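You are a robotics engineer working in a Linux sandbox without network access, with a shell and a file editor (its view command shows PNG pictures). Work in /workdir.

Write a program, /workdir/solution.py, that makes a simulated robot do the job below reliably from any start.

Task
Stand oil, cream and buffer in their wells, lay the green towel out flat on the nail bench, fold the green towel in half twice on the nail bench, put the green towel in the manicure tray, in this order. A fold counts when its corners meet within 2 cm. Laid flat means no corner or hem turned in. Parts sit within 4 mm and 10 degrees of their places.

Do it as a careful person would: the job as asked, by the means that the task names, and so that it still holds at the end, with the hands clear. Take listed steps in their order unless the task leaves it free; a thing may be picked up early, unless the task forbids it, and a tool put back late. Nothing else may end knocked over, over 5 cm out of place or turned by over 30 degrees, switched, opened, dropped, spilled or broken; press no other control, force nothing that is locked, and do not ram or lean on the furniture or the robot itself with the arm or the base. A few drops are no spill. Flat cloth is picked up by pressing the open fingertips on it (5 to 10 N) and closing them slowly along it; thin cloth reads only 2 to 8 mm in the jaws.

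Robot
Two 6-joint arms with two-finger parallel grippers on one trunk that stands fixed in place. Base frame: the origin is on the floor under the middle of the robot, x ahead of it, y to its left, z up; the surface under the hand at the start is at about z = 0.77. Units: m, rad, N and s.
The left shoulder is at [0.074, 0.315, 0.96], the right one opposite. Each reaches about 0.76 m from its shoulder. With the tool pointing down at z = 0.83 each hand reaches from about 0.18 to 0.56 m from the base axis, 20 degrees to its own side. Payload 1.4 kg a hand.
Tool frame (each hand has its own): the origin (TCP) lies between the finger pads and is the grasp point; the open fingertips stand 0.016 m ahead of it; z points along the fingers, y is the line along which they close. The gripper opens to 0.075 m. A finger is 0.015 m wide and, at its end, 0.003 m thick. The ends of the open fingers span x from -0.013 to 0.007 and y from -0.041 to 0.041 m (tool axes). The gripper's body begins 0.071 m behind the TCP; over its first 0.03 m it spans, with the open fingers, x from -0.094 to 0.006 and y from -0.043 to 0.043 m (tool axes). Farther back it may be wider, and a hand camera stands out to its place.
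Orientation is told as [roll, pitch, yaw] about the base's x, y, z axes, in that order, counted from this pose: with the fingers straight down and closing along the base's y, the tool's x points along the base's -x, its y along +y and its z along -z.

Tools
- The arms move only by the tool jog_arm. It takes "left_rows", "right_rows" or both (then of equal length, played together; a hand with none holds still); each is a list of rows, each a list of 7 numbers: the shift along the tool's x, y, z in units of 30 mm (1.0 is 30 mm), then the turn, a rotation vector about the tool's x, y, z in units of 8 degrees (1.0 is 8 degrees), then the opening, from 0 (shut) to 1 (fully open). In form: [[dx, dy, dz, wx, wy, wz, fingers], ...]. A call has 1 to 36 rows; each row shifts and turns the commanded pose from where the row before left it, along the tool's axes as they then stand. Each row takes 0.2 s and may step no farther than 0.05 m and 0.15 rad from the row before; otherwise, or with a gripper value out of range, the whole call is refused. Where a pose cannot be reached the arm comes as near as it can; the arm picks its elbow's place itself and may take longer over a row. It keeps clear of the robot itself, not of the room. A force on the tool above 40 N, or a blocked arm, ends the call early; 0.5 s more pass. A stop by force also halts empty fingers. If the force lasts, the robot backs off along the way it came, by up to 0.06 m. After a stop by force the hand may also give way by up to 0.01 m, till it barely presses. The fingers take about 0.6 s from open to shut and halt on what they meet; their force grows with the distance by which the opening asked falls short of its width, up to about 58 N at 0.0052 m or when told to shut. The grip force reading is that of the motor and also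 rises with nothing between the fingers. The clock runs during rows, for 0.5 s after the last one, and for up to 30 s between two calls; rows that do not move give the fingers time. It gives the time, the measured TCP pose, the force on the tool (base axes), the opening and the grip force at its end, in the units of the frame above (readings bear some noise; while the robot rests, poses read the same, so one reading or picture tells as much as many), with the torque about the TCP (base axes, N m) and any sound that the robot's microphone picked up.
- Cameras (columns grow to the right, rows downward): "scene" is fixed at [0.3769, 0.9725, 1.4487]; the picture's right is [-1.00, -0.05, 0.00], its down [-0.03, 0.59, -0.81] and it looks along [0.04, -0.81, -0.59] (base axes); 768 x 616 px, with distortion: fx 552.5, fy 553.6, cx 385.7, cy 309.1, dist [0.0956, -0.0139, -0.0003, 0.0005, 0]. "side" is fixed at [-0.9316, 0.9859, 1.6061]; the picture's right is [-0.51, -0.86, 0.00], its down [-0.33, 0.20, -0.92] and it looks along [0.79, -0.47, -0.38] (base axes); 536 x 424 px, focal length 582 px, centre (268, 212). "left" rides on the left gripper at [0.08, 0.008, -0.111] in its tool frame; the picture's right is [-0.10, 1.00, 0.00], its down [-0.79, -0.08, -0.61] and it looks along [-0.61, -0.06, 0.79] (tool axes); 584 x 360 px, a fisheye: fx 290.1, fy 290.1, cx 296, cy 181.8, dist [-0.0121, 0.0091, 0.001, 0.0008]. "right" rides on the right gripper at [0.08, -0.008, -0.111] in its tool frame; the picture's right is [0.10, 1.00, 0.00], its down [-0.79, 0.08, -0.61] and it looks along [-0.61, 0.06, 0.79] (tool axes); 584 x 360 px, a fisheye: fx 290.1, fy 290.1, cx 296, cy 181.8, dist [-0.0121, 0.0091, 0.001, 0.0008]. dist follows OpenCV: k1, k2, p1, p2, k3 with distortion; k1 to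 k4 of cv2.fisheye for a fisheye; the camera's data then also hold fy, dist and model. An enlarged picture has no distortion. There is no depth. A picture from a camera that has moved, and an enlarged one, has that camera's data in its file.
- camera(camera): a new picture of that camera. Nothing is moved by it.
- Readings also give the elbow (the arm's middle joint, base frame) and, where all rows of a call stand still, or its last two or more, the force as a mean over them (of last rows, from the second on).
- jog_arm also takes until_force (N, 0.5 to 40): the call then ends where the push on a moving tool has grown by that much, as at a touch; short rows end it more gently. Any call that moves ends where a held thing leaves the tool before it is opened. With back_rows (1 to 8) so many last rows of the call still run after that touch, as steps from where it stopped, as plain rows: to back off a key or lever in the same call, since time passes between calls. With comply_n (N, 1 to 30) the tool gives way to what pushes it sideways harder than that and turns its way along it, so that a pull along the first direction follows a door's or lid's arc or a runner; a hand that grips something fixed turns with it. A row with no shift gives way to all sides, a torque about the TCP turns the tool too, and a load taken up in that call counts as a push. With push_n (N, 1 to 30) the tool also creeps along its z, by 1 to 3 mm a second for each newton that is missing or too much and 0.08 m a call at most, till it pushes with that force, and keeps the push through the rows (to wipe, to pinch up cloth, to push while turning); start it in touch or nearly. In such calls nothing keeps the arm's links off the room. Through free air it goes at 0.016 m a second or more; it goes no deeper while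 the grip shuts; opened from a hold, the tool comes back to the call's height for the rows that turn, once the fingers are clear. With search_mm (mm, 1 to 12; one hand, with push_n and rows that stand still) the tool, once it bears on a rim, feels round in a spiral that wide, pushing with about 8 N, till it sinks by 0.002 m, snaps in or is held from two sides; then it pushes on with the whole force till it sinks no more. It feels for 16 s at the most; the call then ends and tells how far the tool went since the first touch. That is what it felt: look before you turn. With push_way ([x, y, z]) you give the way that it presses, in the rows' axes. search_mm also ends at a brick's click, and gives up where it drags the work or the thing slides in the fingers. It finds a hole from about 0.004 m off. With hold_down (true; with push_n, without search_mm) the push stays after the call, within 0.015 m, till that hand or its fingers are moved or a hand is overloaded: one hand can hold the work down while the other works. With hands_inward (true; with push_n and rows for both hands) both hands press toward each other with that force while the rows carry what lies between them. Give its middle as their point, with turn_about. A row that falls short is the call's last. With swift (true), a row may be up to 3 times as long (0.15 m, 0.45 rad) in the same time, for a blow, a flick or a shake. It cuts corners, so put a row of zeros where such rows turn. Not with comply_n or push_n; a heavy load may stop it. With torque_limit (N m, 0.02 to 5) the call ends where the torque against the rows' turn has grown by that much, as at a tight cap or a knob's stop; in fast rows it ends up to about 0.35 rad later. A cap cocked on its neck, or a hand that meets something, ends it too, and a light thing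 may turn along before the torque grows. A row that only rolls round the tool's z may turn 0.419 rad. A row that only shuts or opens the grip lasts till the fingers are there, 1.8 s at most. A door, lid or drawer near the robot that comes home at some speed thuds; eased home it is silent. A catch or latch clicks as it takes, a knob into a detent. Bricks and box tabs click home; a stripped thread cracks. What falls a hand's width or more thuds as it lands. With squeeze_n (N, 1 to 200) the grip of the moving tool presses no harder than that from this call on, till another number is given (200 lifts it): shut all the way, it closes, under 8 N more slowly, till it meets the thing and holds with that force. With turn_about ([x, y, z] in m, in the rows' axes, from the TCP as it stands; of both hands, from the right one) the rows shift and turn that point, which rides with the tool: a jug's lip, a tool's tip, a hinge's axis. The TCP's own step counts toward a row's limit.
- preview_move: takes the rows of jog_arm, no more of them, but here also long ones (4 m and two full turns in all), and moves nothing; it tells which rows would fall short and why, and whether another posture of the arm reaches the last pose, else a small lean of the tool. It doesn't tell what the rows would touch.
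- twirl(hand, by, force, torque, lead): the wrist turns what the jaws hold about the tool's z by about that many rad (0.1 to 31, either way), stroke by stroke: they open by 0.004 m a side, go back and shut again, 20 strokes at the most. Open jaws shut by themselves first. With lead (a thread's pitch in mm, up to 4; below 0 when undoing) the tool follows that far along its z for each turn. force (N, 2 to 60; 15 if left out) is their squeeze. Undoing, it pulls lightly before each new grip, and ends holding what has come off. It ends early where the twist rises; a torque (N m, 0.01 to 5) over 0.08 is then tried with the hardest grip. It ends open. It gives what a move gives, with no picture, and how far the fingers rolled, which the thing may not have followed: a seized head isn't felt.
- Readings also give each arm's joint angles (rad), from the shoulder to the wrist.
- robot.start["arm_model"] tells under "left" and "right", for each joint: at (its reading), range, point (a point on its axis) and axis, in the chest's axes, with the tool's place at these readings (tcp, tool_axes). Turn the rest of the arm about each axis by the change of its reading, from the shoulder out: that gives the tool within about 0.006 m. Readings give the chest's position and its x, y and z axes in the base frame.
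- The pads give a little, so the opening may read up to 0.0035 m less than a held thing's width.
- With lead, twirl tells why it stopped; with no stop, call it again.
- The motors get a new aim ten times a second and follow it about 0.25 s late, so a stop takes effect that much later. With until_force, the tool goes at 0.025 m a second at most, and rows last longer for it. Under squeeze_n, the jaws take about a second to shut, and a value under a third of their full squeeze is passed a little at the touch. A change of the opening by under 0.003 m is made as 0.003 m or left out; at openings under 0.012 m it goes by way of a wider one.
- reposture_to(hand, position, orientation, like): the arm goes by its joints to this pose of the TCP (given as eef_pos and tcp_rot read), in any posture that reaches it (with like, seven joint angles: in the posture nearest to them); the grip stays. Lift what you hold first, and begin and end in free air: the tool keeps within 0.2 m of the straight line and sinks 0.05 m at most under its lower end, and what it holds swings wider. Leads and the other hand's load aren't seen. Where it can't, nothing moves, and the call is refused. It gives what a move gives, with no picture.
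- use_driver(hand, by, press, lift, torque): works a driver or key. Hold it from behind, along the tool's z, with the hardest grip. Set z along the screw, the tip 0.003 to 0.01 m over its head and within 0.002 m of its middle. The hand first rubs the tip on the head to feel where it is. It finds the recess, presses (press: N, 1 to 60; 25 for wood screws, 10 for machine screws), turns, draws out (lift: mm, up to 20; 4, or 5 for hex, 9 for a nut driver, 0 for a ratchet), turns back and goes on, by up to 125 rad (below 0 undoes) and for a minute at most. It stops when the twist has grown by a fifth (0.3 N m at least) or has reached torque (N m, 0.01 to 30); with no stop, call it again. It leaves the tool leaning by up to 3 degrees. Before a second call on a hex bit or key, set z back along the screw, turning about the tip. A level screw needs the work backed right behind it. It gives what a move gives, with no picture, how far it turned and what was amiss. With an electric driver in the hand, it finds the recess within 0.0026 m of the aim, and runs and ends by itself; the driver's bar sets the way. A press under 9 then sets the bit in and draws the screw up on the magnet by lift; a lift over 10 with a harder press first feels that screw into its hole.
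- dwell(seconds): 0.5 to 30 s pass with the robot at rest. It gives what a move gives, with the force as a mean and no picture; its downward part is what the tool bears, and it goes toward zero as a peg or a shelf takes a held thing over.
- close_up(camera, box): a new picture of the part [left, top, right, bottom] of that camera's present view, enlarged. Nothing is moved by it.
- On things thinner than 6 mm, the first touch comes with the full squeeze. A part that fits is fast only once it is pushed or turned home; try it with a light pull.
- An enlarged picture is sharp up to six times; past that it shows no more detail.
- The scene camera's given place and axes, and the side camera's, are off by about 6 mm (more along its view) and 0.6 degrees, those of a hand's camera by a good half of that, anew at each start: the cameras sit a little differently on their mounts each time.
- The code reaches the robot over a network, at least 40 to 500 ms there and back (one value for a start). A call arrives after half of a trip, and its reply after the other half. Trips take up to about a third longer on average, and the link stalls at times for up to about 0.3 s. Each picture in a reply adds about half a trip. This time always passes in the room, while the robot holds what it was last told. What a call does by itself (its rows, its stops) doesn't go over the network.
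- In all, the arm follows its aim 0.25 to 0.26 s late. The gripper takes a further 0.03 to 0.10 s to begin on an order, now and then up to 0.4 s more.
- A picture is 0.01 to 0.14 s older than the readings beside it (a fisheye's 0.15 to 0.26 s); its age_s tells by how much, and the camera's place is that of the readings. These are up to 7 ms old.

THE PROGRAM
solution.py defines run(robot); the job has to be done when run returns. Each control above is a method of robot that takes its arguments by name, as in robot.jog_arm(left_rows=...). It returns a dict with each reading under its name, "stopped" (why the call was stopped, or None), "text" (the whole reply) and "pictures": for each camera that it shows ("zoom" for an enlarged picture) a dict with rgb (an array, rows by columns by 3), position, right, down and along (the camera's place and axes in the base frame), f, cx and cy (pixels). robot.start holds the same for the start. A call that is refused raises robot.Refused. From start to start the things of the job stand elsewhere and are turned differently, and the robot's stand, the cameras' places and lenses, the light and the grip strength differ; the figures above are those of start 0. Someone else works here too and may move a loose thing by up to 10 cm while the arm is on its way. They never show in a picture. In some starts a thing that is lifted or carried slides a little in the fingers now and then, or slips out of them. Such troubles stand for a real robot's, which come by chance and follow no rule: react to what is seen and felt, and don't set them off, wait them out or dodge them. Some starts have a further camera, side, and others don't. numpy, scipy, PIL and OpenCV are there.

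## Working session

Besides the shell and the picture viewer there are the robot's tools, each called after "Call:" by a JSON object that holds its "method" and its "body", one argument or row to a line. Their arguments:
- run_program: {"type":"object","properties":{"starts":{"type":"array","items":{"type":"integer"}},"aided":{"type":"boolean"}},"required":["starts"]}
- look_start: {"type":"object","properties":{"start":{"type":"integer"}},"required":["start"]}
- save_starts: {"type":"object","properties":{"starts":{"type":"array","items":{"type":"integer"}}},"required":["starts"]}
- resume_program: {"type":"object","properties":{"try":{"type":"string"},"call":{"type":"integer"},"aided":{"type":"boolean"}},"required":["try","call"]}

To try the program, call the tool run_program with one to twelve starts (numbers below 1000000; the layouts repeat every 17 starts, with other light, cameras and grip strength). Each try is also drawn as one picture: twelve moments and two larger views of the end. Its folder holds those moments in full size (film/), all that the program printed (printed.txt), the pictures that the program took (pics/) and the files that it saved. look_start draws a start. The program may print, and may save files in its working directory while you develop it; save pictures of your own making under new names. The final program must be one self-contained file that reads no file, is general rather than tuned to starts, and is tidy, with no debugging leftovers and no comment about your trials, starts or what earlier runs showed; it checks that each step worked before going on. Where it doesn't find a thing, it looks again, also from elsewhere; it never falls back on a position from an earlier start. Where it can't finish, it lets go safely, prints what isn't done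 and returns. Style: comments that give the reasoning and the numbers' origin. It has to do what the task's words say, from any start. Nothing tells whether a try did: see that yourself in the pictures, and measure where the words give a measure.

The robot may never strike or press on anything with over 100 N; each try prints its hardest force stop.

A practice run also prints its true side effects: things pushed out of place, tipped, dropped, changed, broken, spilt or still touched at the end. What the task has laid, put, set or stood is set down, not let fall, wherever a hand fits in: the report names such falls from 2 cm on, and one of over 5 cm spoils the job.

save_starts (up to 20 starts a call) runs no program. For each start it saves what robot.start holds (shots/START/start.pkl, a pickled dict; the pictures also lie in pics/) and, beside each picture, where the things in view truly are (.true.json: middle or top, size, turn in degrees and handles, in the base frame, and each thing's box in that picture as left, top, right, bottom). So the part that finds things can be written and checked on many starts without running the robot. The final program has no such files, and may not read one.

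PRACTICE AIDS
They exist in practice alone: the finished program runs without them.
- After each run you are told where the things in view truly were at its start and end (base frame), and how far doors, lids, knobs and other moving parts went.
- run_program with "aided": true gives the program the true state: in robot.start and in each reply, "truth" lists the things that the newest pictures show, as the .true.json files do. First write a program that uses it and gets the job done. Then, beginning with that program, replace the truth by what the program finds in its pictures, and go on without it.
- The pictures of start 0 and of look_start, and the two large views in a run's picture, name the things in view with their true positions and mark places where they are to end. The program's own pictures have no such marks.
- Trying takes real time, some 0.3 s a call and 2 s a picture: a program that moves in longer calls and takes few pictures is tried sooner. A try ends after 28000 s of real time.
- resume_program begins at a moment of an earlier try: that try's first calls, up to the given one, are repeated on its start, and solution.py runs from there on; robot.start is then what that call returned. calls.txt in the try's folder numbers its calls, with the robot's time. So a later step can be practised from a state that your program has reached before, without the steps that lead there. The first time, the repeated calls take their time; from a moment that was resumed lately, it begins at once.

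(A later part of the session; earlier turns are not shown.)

View /workdir/v/a.png

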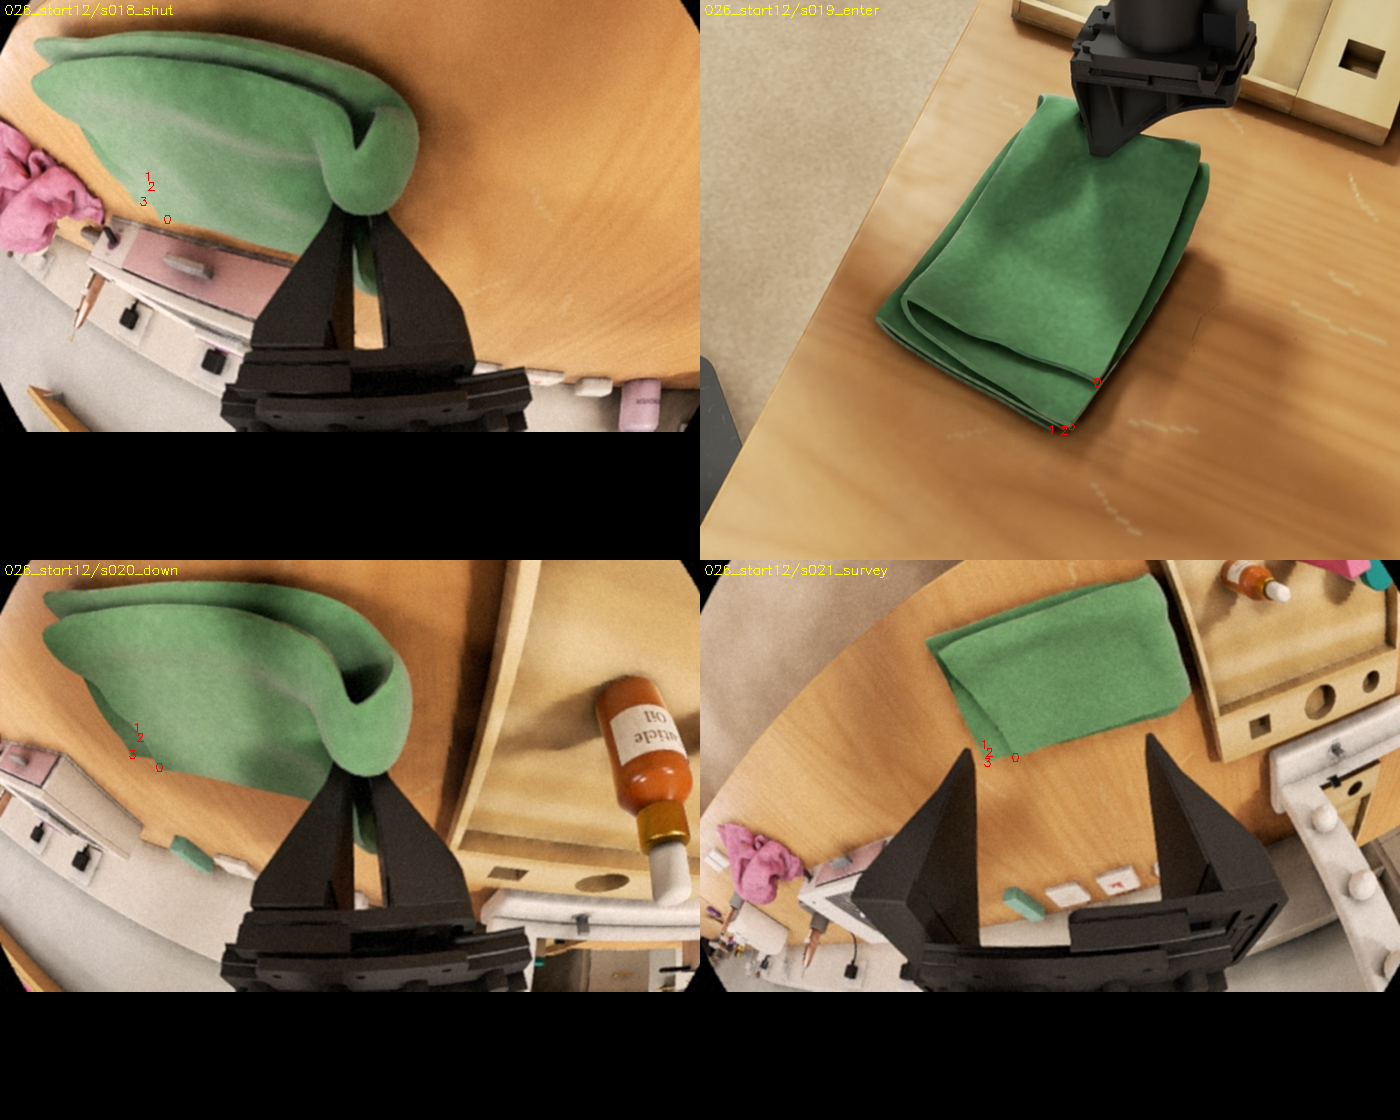

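View /workdir/runs/038_start51/film.png

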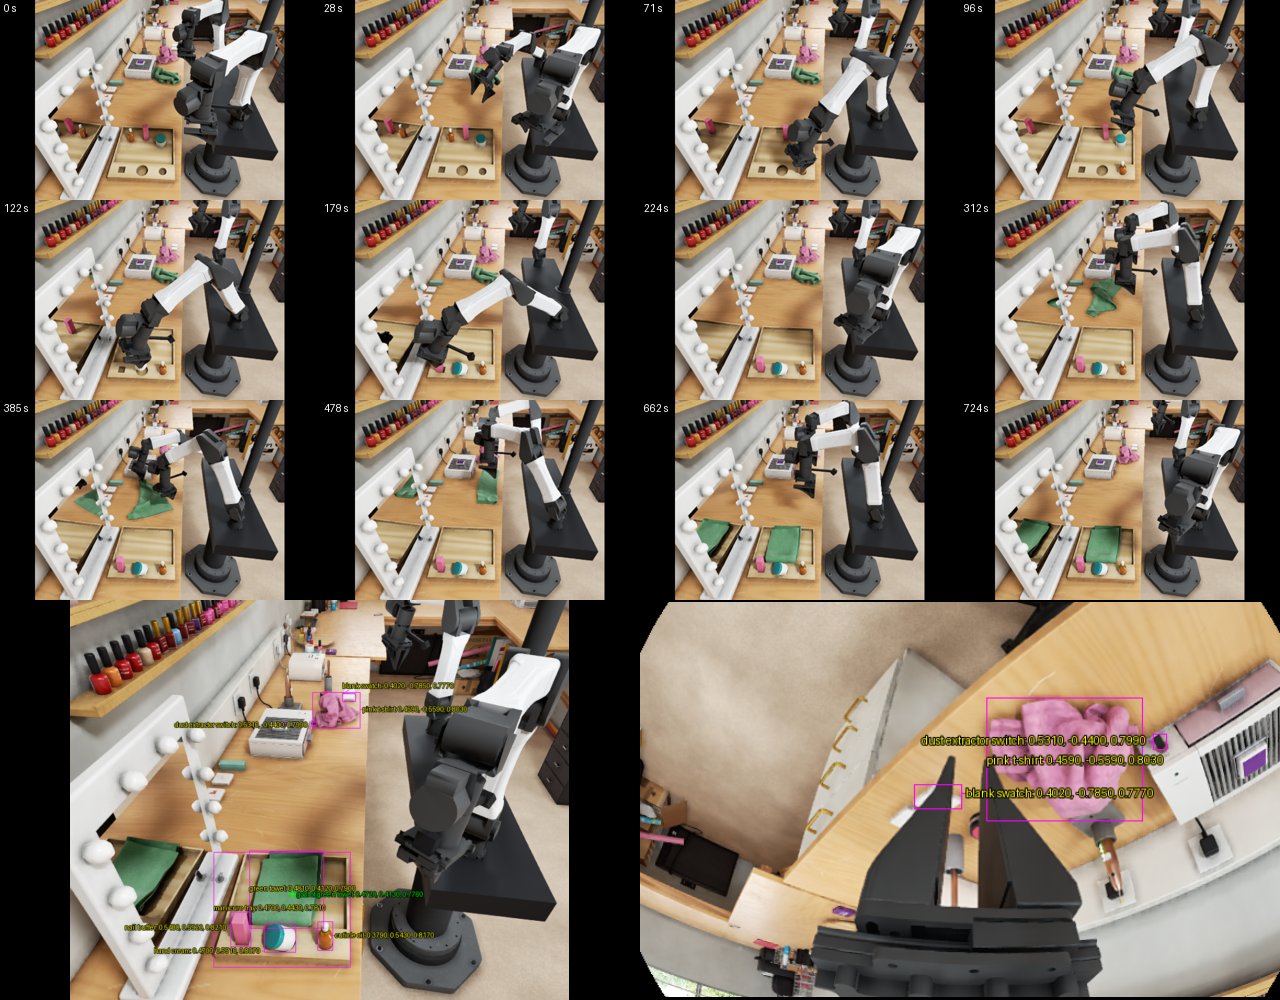

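```bash
cd /workdir && sed -n '1,/checkpoint stood/p' runs/038_start51/log.txt | cut -c1-230; cat src/g_items.py
```

```text
   4.4   13 #2 tray [470. 438. 792.] 4 support 0.81
   4.4   21 #3  cal None 470 worst 0.1
   9.0   30 #5  cal left 328 worst 0.1
  12.9   42 #7  cal left 363 worst 0.6
  15.7   52 #9  cal left 391 worst 1.8
  27.9   80 #12  cal right 283 worst 1.8
  32.0   91 #14  cal right 181 worst 2.3
  35.9  102 #16  cal right 291 worst 3.1
  43.1  114 #18  cal None 466 worst 3.1
  43.1  115 #18 bench edge -1.3 middle -27.1 mirror -9.1 gauge -1.0
  43.1  117 #19  tray 463 [ 0.1 -0.2  0. ] -0.0
  47.0  124 #21   look left 372 [-4.6  1.2  0. ]
  47.0  128 #21 survey [('oil', array([0.37, 0.66]), [np.float64(0.5), np.float64(-1.0), np.float64(0.0)]), ('cream', array([0.68, 0.93]), [np.float64(0.5), np.float64(-1.3), np.float64(0.0)]), ('buffer', array([0.7 , 0.93]), [np.
  47.0  128 #21 plan oil score 14.7 [30. 10. 40.] lift 36.0
  53.9  142 #23  again [0.32 0.45] [-2.2  1.4  0. ] [np.float64(-1.7), np.float64(0.4), np.float64(0.0)]
  63.3  168 #29   look left 232 [-2.   2.3  0. ]
  63.3  171 #30   look None 352 [ 0.  -0.1  0. ]
  63.3  171 #30  sight 0.3 0 moved [ 2.3 -4.1 -0.5] [-0.1 -0.1  0. ] at [-0.4 -4.6 33.4] true [ 1.4  0.8 -1.4] 
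  75.6  201 #40   lined 7 [ 0.1 -0.3  0.3]
  79.0  212 #43  probe (0, 0) [-1.1 -1.3  8.9] [-0.9  0.8 -0.1] [-4.3 -3.4  1. ]
  80.2  216 #44  bottom [ 0.2 -0.1  0.6] [0.5 0.  3.3]
  85.9  230 #48  tray 440 [ 0.1 -0.2  0. ] -0.0
  89.0  239 #50   look left 383 [-4.7  1.3  0. ]
  89.0  243 #50 survey [('oil', array([0.43, 0.51]), [np.float64(-1.1), np.float64(-1.2), np.float64(0.0)]), ('cream', array([0.7 , 0.92]), [np.float64(0.4), np.float64(-1.3), np.float64(0.0)]), ('buffer', array([0.79, 0.93]), [np
  89.0  243 #50 plan cream score 18.6 [25. 10. 30.] lift 36.0
  95.7  258 #52  again [0.66 0.92] [-1.5 -0.7  0. ] [np.float64(-1.1), np.float64(-2.0), np.float64(0.0)]
 105.8  287 #59   look left 121 [-2.7  0.1  0. ]
 105.8  289 #60   look None 291 [ 0. -0.  0.]
 105.8  291 #60  sight 0.29 0.024 moved [  1.5  -4.9 -30. ] [-0.3 -0.3 -0. ] at [ 1.6 -8.2  5.6] true [ 1.6 -1.6 30.4] 
 121.4  336 #72   lined 9 [-0.1  1.8 -0.3]
 125.7  349 #76  probe (0, 0) [-1.7 -1.  10.3] [-0.8  1.2 -0.2] [-3.7 -2.6 -0.3]
 127.0  353 #77  bottom [-5.4 -3.  -1.2] [1.1 0.7 0.9]
 132.7  368 #81  tray 376 [ 0.2 -0.2  0. ] -0.02
 135.7  375 #83   look left 284 [-4.4  1.6  0. ]
 135.7  379 #83 survey [('oil', array([0.38, 0.52]), [np.float64(-1.1), np.float64(-1.2), np.float64(0.0)]), ('cream', array([0.28, 0.43]), [np.float64(-7.4), np.float64(-3.1), np.float64(-8.0)]), ('buffer', array([0.75, 0.94]), [
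 135.7  379 #83 plan buffer score 16.7 [30. 18.  3.] lift 36.0
 142.8  394 #85  again [0.86 0.97] [0.8 1.1 0. ] [np.float64(1.1), np.float64(1.2), np.float64(0.0), np.float64(1.2)]
 152.6  419 #91   look left 130 [-6.1  3.4  0. ]
 152.6  422 #92   look None 262 [ 0.1 -0.   0. ]
 152.6  422 #92  sight 0.47 0 moved [ 0.2 -4.7  2. ] [-0.  -0.1 -0. ] at [-1.1 -1.5 40.8] true [ 1.6 -2.2 -3.8] 
 172.4  477 #109   lined 13 [-0.6  1.4 -0.4]
 177.8  493 #114  probe (0, 0) [ 3.4  2.3 17.5] [-0.1 -0.4 -0.1] [-7.2 -4.4  6.1]
 179.1  504 #116   look left 114 [-3.5  3.2  0. ]
 179.1  507 #117   look None 244 [ 0.1 -0.1  0. ]
 179.1  508 #117  sight 0.44 0.024 moved [ 1.7  0.4 -4.1] [-0.3  0.1  1.1] at [ 5.5  2.1 18. ] true [ 1.  -0.9  0. ] 
 193.8  550 #129   lined 12 [ 0.3 -0.5 -0.2]
 197.1  562 #132  probe (0, 0) [ 0.4  0.1 17.2] [-0.4 -0.1  1. ] [-3.5 -2.1  0.9]
 213.5  609 #147   lined 13 [ 0.9  1.6 -3.1]
 215.8  615 #149  probe (1, 0) [-0.6 -0.3 11.1] [-1.   0.8  0.9] [-3.2 -1.2  2.6]
 217.1  620 #150  bottom [-1.4 -0.5 -0.8] [0.5 0.4 3.5]
 223.6  637 #154  tray 332 [ 0.2 -0.1  0. ] -0.01
 226.8  646 #156   look left 251 [-4.4  1.   0. ]
 226.8  648 #156 survey [('oil', array([0.38, 0.51]), [np.float64(-1.1), np.float64(-1.2), np.float64(0.0)]), ('cream', array([0.31, 0.43]), [np.float64(-7.4), np.float64(-3.1), np.float64(-8.0)]), ('buffer', array([0.72, 0.98]), 
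 226.8  648 #156 checkpoint stood


# ------------------------------------------------------------------------------------ oil, cream and buffer

def tint(view, colours):
    """An image that is above zero on these colours. Thresholds lie halfway to the tray's nearest other colour."""
    r, g, b = np.moveaxis(blurred(view.rgb, 0.8) + 8, -1, 0)
    images = {"pink": lambda: np.minimum((r - g) / (r + g) - 0.08, 1.5 * (b - g) / (b + g) + 0.02),
              "teal": lambda: 0.6 * (np.minimum(b, g) - r) / (np.minimum(b, g) + r) - 0.12,
              "amber": lambda: np.minimum((r - 1.55 * g) / (r + g + 60), (g - b) / (g + b) - 0.1),
              "white": lambda: np.minimum((b - r) / (b + r) + 0.14, 0.12 - abs(r - g) / (r + g))}
    image = np.max([images[colour]() for colour in colours.split()], 0)
    return np.where(view.hidden(surely=True), np.nan, 2 * np.clip(image, -0.3, 0.3)).astype(np.float32)


def prism(radius, low, high, sides=32):
    angles = (np.arange(sides) + 0.5) * 2 * np.pi / sides
    return np.array([at(radius * way(a), z) for a in angles for z in (low, high)])


def outline(view, points):
    """Places 2 mm apart on the outline of a convex shape, and the way into the shape at each, in the picture."""
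    uv = view.project(points)
    hull = cv2.convexHull(uv.astype(np.float32), returnPoints=False)[:, 0]
    places, inward = [], []
    for i, j in zip(hull, np.roll(hull, -1)):
        count = max(int(dist(points[i], points[j]) / 0.002), 1)
        places.extend(points[i] + ((np.arange(count) + 0.5) / count)[:, None] * (points[j] - points[i]))
        inward.extend([way(heading(uv[j] - uv[i]) + np.pi / 2)] * count)
    return np.array(places), np.array(inward)


class Item:
    """A thing that goes into a well. Its parts are convex shapes of known colours, measured in enlarged pictures."""

    def __init__(self, name, width, height, hold, parts, square=False):
        self.name, self.width, self.height, self.parts, self.square = name, width, height, parts, square
        self.hold = hold    # height of the TCP over the foot: the fingertips stay 5 mm or more above the well's rim
        self.foot, self.yaw = None, 0.0
        self.share = 0  #DEV

    def solid(self):
        if self.square:
            return Solid(self.foot, self.foot[2] + self.height, [self.width / 2] * 2, self.yaw)
        return Solid(self.foot, self.foot[2] + self.height, radius=self.width / 2)

    def search(self, views, tray, bench):
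        """The foot at which the parts cover most of their colours: in the tray, or on the bench round it."""
        xy = Plan((bench.edge, tray.p[1] - 0.26), (bench.edge + 0.32, tray.p[1] + 0.26), 0.004).xy.reshape(-1, 2)
        feet = np.c_[xy, tray.level(xy)][np.isfinite(tray.level(xy))]
        cover = 1.0
        for view, (colours, shape) in itertools.product(views, self.parts):
            # The colour has to fill the outline, and must end at it; a thing in front only weakens the first test.
            middle, image = shape.mean(0), np.clip(np.nan_to_num(tint(view, colours)) * 10, 0, 1)
            spokes = outline(view, tray.p + shape)[0][::3] - tray.p - middle
            core, inside, outside = (
                sample(image, view.project(feet[:, None] + middle + points)).mean(1)
                for points in (spokes / 2, spokes - 0.002 * unit(spokes), spokes + 0.004 * unit(spokes)))
            cover = cover * np.maximum(core / 2 + inside - 1.5 * outside, 0.05)
        return feet[np.argmax(cover)]

    def fit(self, views, foot, axes, loose=False, sunk=0.0):
        """Move the shape till its outline fits the pictures. Returns its foot, its axes and the share that fits.

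        It stays upright on its level unless it is loose, as in the fingers; so much of it may be sunk in a well.
        """
        pairs = [(k, view, tint(view, colours), np.maximum(shape, [-1, -1, sunk]))
                 for k, view in enumerate(views) for colours, shape in self.parts]
        # How far it may be off in shift and turn. Blur and shade also swell each outline a little, and shift it up,
        # down and in depth; sideways they act alike on both edges, so that direction is the one to trust.
        sizes = np.r_[0.01, 0.01, 0.004 * loose, [0.01 * loose] * 2, 0.3 * self.square,
                      [0.0007 * loose, 0.002 * loose] * len(views), [0.0002] * len(pairs)]
        x = np.zeros(len(sizes))
        placed = lambda x: (foot + (x * sizes)[:3], rot_vec((x * sizes)[3:6]) @ axes)
        for reach in (6, 4, 2, 1.2):    # mm
            p, R = placed(x)
            matches = []
            for k, view, image, shape in pairs:
                pixel = 1000 * dist(view.p, p) / view.f[0]
                places, inward = outline(view, p + shape @ R.T)
                edge, weight = match_edges(image, view.project(places), inward, max(reach / pixel, 2))
                matches.append((k, view, (places - p) @ R, edge, inward * pixel, weight))
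            weights, scale = np.concatenate([match[-1] for match in matches]), 0.25 * reach + 0.1

            def misses(x):
                (p, R), (shifts, swells) = placed(x), np.split((x * sizes)[6:], [2 * len(views)])
                return np.concatenate([
                    np.sum((view.project(p + shifts[2 * k] * UP + shifts[2 * k + 1] * unit(p - view.p) + own @ R.T) - edge)
                           * inward, 1) - 1000 * swell for (k, view, own, edge, inward, _), swell in zip(matches, swells)])

            robust = lambda r: np.sign(r) * scale * np.sqrt(np.log1p((r / scale) ** 2))
            x = least_squares(lambda x: np.r_[weights * robust(misses(x)), x], x, max_nfev=15).x
        self.swell = (x * sizes)[6:]  #DEV
        return placed(x) + (np.mean((weights > 0.3) & (abs(misses(x)) < 0.8)),)

    def cover(self, views, foot, axes, sunk):
        """The share of its least visible part that shows the part's colours, in the picture that shows it best."""
        shares = np.zeros((len(self.parts), len(views)))
        for (i, (colours, shape)), (k, view) in itertools.product(enumerate(self.parts), enumerate(views)):
            mask = np.zeros(view.rgb.shape[:2], np.uint8)
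            uv = view.project(foot + np.maximum(shape, [-1, -1, sunk]) @ axes.T)
            cv2.fillConvexPoly(mask, cv2.convexHull(uv.astype(np.int32)), 1)
            shares[i, k] = np.sum(tint(view, colours)[mask > 0] > 0) / max(mask.sum(), 1)
        return shares.max(1).min()

    def locate(self, views, tray, bench, near=None):
        """Find the item standing upright in some pictures, near a place or anywhere. Returns whether it was found."""
        guesses = [(near, 0.0)] if near is not None else [(tray.well(self.name), Tray.DEPTH), (None, 0.0)]
        yaws = self.yaw + np.radians([0, 30, 60] if self.square else [0])
        for guess, sunk in guesses:
            guess = self.search(views, tray, bench) if guess is None else guess
            # The item's colours cover half of its outline or more; those of an empty well a fifth at the most.
            if self.cover(views, guess, rot_z(self.yaw), sunk) < 0.25:
                continue
            fits = [self.fit(views, guess, rot_z(yaw), sunk=sunk) for yaw in yaws]
            foot, axes, share = max(fits, key=lambda fit: fit[2])
            self.share = share, self.cover(views, foot, axes, sunk)  #DEV
            # A well leaves it less than a millimetre, so what fits farther off than the cameras err is not in it.
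            placed = dist(foot, guess) < 0.006 and share > 0.15 if sunk else share > 0.24
            if placed and self.cover(views, foot, axes, sunk) > 0.35:
                self.foot, self.yaw = (guess if sunk else foot), heading(axes[:, 0])
                return True
        return False


def items():
    return [Item("oil", 0.030, 0.082, 0.038, [("amber", prism(0.015, 0.001, 0.047)),
                                              ("white", prism(0.0063, 0.066, 0.08, 12))]),
            Item("cream", 0.047, 0.046, 0.037, [("teal", prism(0.0228, 0.035, 0.0457)),
                                                ("white teal", prism(0.023, 0.0015, 0.0455))]),
            Item("buffer", 0.025, 0.090, 0.05, [("pink", prism(0.0172, 0.0003, 0.0897, 4))], square=True)]


class Stander:
    """Stands the items in their wells, with the left hand."""

    SPARE = 0.024   # how much wider than an item the fingers are opened

    def __init__(self, rig, tray, bench):
        self.rig, self.arm, self.tray, self.bench, self.items = rig, rig.left, tray, bench, items()

    def seated(self, item):
        return dist(item.foot, self.tray.well(item.name)) < 0.004

    def survey(self):
        """Find the tray and the items. One may hide another, so the scene camera and the hand's work together."""
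        missing = self.items
        for dy, yaw in ((0.0, 0.0), (-0.1, 0.7), (0.1, -0.5)):
            self.tray, view = track_tray(self.rig, self.tray)
            views = [view]
            try:
                self.rig.travel({self.arm: self.arm.view_of(self.tray.p[:2] + [-0.03, dy], yaw)}, rest=2)
                views.append(self.look(self.arm))
            except Lost:
                pass    # out of reach: the scene camera has to do alone
            missing = [item for item in missing if not item.locate(views, self.tray, self.bench)]
            log('survey', [(i.name, np.round(i.share, 2), off_item(i)) for i in self.items])
            if not missing:
                return
        raise Trouble("the %s is nowhere to be seen standing" % missing[0].name)

    def look(self, arm, at_points=None):
        """A picture whose camera is placed by the tray's edges in it, which is finer than the arm's readings."""
        view = self.rig.look(arm, at_points)
        fitted = copy.copy(view)
        count = search_camera(fitted, self.tray, 0.02 if arm else 0.004, 0.004)[0]
        log('  look', arm and arm.name, count, mm(view.on_level(fitted.project(self.tray.p), Tray.TOP) - self.tray.p))
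        return fitted if count >= 40 else view

    @staticmethod
    def pose(item, foot, yaw, lean, back=0.0):
        """The tool's pose on an item, or drawn back from it along a line from which the camera sees all of it."""
        return foot + item.hold * UP - back * aim(yaw, lean / 2)[:, 2], aim(yaw, lean)

    def plan(self, item):
        """The lean, the yaws for taking and setting, and the lift, that keep the hand clearest of the other items."""
        arm, well = self.arm, self.tray.well(item.name)
        others = [other.solid() for other in self.items if other is not item]
        options = []
        for lean in np.radians(np.arange(0, 56, 5)):
            ends = []
            for foot, faces in ((item.foot, item.yaw), (well, self.tray.yaw)):
                yaws = wrap(faces + np.arange(4) * np.pi / 2) if item.square else np.radians(np.arange(-70, 71, 10))
                found = []
                for yaw in yaws:
                    poses = [self.pose(item, foot, yaw, lean, back) for back in (0, 0.03, 0.09)]
                    if min(arm.room(*pose) for pose in poses) > 0.02:
                        clear = min(clearance(hand_points(*pose, item.width + self.SPARE), others) for pose in poses)
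                        # More than 18 mm of room gains nothing; then the straighter wrist wins.
                        found.append((min(clear, 0.018) - 0.004 * abs(wrap(yaw - arm.outward(foot))), yaw))
                ends.append(max(found, default=(-1.0, 0.0)))
            options.append((min(ends)[0] + 0.2 * max(ends)[0] - 0.006 * lean, lean, ends[0][1], ends[1][1]))
        score, lean, take, put = max(options)
        if score < 0:
            raise Lost("the hand has no room round the %s" % item.name)
        # Carried low, a thing that slips has not far to fall; 2 cm over the rims it clears them even if it slides.
        for lift in Tray.DEPTH + np.array([0.02, 0.035, 0.05, 0.07, 0.09]):
            stops = [(item.foot + t * (well - item.foot) + lift * UP, take + t * (put - take)) for t in np.linspace(0, 1, 12)]
            points = [np.vstack([hand_points(*self.pose(item, foot, yaw, lean), item.width), foot + prism(0.6 * item.width, 0, 0)])
                      for foot, yaw in stops[1:-1]]
            if clearance(np.vstack(points), others) > 0.01:
                break
        log('plan', item.name, 'score', mm(score), np.round(np.degrees([lean, take, put])), 'lift', mm(lift))
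        return lean, take, put, lift

    def hold_at(self, foot, axes):
        """Note where the item in the fingers is, in the tool's axes."""
        p, R = self.arm.pose()
        self.held = R.T @ (foot - p), R.T @ axes

    def held_place(self):
        p, R = self.arm.pose()
        return p + R @ self.held[0], R @ self.held[1]

    def holding(self, foot, yaw):
        """The tool's pose that brings the held item upright to this place."""
        R = rot_z(yaw) @ self.held[1].T
        return foot - R @ self.held[0], R

    def stand(self, item):
        """One attempt at bringing an item from where it stands into its well."""
        rig, arm = self.rig, self.arm
        lean, take, put, lift = self.plan(item)
        foot, well = item.foot, self.tray.well(item.name)
        pose = lambda back=0.0: {arm: self.pose(item, foot, take, lean, back)}
        arm.grip = min((item.width + self.SPARE) / 0.075, 1.0)
        rig.travel(pose(0.09), rest=2)
        # Someone may have moved it while the arm was on its way.
        if not any(item.locate([rig.look(*eye)], self.tray, self.bench, foot) and dist(item.foot, foot) < 0.006
                   for eye in ((arm,), (None, self.tray.box(0.07, 0.1)))):
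            raise Lost("the %s is not where it was" % item.name)
        log(' again', np.round(item.share, 2), mm(item.foot - foot), off_item(item))
        rig.move(pose(0.02), speed=0.12)
        rig.settle(pose(), 0.002)
        rig.fingers({arm: 0.0}, squeeze_n=40)
        try:
            # The fingers centre the item between them; across them it stays where it stood.
            p, R = arm.pose()
            self.hold_at(foot + R[:, 1] * np.dot(p - item.hold * UP - foot, R[:, 1]), rot_z(take))
            self.taken = self.held[1]
            self.check(item)
            stopped = any(rig.move({arm: self.holding(place + lift * UP, yaw)}, speed=0.1)
                          for place, yaw in ((foot, take), (well, put)))
            self.check(item)
            if stopped or not self.insert(item, put):
                # On the rim it would topple, so it goes back to where it stood.
                rig.move({arm: [self.holding(at(self.held_place()[0], well[2] + lift), put),
                                self.holding(foot + lift * UP, take), self.holding(foot, take)]}, speed=0.1)
        finally:
            rig.fingers({arm: min((item.width + self.SPARE) / 0.075, 1.0)}, rows=3, squeeze_n=200)
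            p, R = arm.pose()
            rig.move({arm: (p - 0.09 * aim(arm.yaw(), lean / 2)[:, 2], R)}, speed=0.1)

    def check(self, item):
        if abs(self.arm.gap - item.width) > 0.006:
            raise Lost("the %s is not in the fingers" % item.name)

    def sight(self, item):
        """See where the held item is: the hand's camera fixes it across the fingers, the scene camera along them."""
        views = [self.look(self.arm), self.look(None, self.tray.box(0.01, 0.08))]
        foot, axes, share = None, None, 0.0
        for slide in (0, 0.008, 0.016, 0.024):  # if it does not fit well, it may have slid down between the fingers
            fit = item.fit(views, self.held_place()[0] - slide * UP, self.arm.pose()[1] @ self.taken, loose=True)
            if foot is None or fit[2] > share + 0.05:
                foot, axes, share = fit
            if share > (0.45 if item.square else 0.28):
                break
        log(' sight', round(share, 2), slide, 'moved', mm(foot - self.held_place()[0]), np.round(np.degrees(vec_of(axes @ self.held_place()[1].T)), 1), 'at', mm(foot - self.tray.well(item.name)), 'true', true_foot(item) is not None and mm(true_foot(item) - foot), keep_sight(item, views, *self.held_place(), self.tray))
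        if share > 0.15:
            self.hold_at(foot, axes)

    def line_up(self, goal):
        """Bring the held foot just above a place, on the arc by which the shoulder alone would lower it there."""
        arm = self.arm
        for _ in range(14):
            foot, J = self.held_place()[0], arm.chain.jacobian(arm.q + arm.offset)[:, :3]
            levers = J[:3] + np.cross(J[3:].T, foot - arm.pose()[0]).T
            steps = np.linalg.solve(levers, goal - foot)
            # Turret and elbow set where the arc meets the rim's level; the shoulder only keeps 4 mm above it.
            across = np.linalg.norm(levers - np.outer(levers[:, 1], levers[2] / levers[2, 1]), axis=0)
            steps[1] += 0.004 / levers[2, 1]
            far = abs(steps) * [across[0], abs(levers[2, 1]), across[2]] > [0.0003, 0.002, 0.0004]
            if not far.any():
                break
            self.rig.inch(arm, np.r_[far * (0.5 * steps + 0.15 * arm.PLAY[:3] * np.sign(steps)), 0, 0, 0])
        log('  lined', _, mm(steps * [across[0], abs(levers[2, 1]), across[2]]))

    def insert(self, item, yaw):
        """Lower the held item into its well, which leaves it less than a millimetre all round."""
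        rig, arm, well = self.rig, self.arm, self.tray.well(item.name)
        depth = lambda: Tray.TOP - self.held_place()[0][2]
        # Should it land on the rim, it is lifted and tried a millimetre aside. Sliding would drag the tray along.
        for attempt, aside in enumerate([(0, 0), (0, 0), (1, 0), (-1, 0), (0, 0), (0, 1), (0, -1), (2, 0), (-2, 0)]):
            if attempt in (0, 1, 4):
                self.sight(item)
            if attempt == 0 or np.linalg.norm(vec_of(self.held_place()[1] @ rot_z(-yaw))) > 0.035:
                rig.settle({arm: self.holding(well + (Tray.DEPTH + 0.006) * UP, yaw)}, 0.0012, 3)
            self.line_up(well + at(0.001 * np.array(aside), Tray.DEPTH - 0.0005))
            stalls = 0
            while depth() < 0.004 and stalls < 2:
                before = depth()
                rig.inch(arm, np.array([0, 0.011, 0, 0, 0, 0]))
                self.check(item)
                stalls += (1 if before > -0.002 else 0.5) * (depth() < before + 0.001)
            log(' probe', aside, mm(self.held_place()[0] - well), np.round(np.degrees(vec_of(self.held_place()[1] @ rot_z(-yaw))), 1), arm.force)
            p, R = arm.pose()
            if depth() > 0.004:
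                rig.move({arm: (p - (Tray.DEPTH - depth()) * UP, R)}, speed=0.03, free=False)
                log(' bottom', mm(self.held_place()[0] - well), arm.force)
                if depth() > 0.008:
                    return True
            rig.move({arm: (at(p, p[2] + depth() + 0.006), R)}, speed=0.05)
        return False

    def run(self):
        self.survey()
        for item in self.items:
            for _ in range(5):
                if self.seated(item):
                    break
                try:
                    self.stand(item)
                except Lost as lost:
                    print("Trying again, as", lost)
                self.survey()
            if not self.seated(item):
                raise Trouble("the %s does not stand in its well" % item.name)
```

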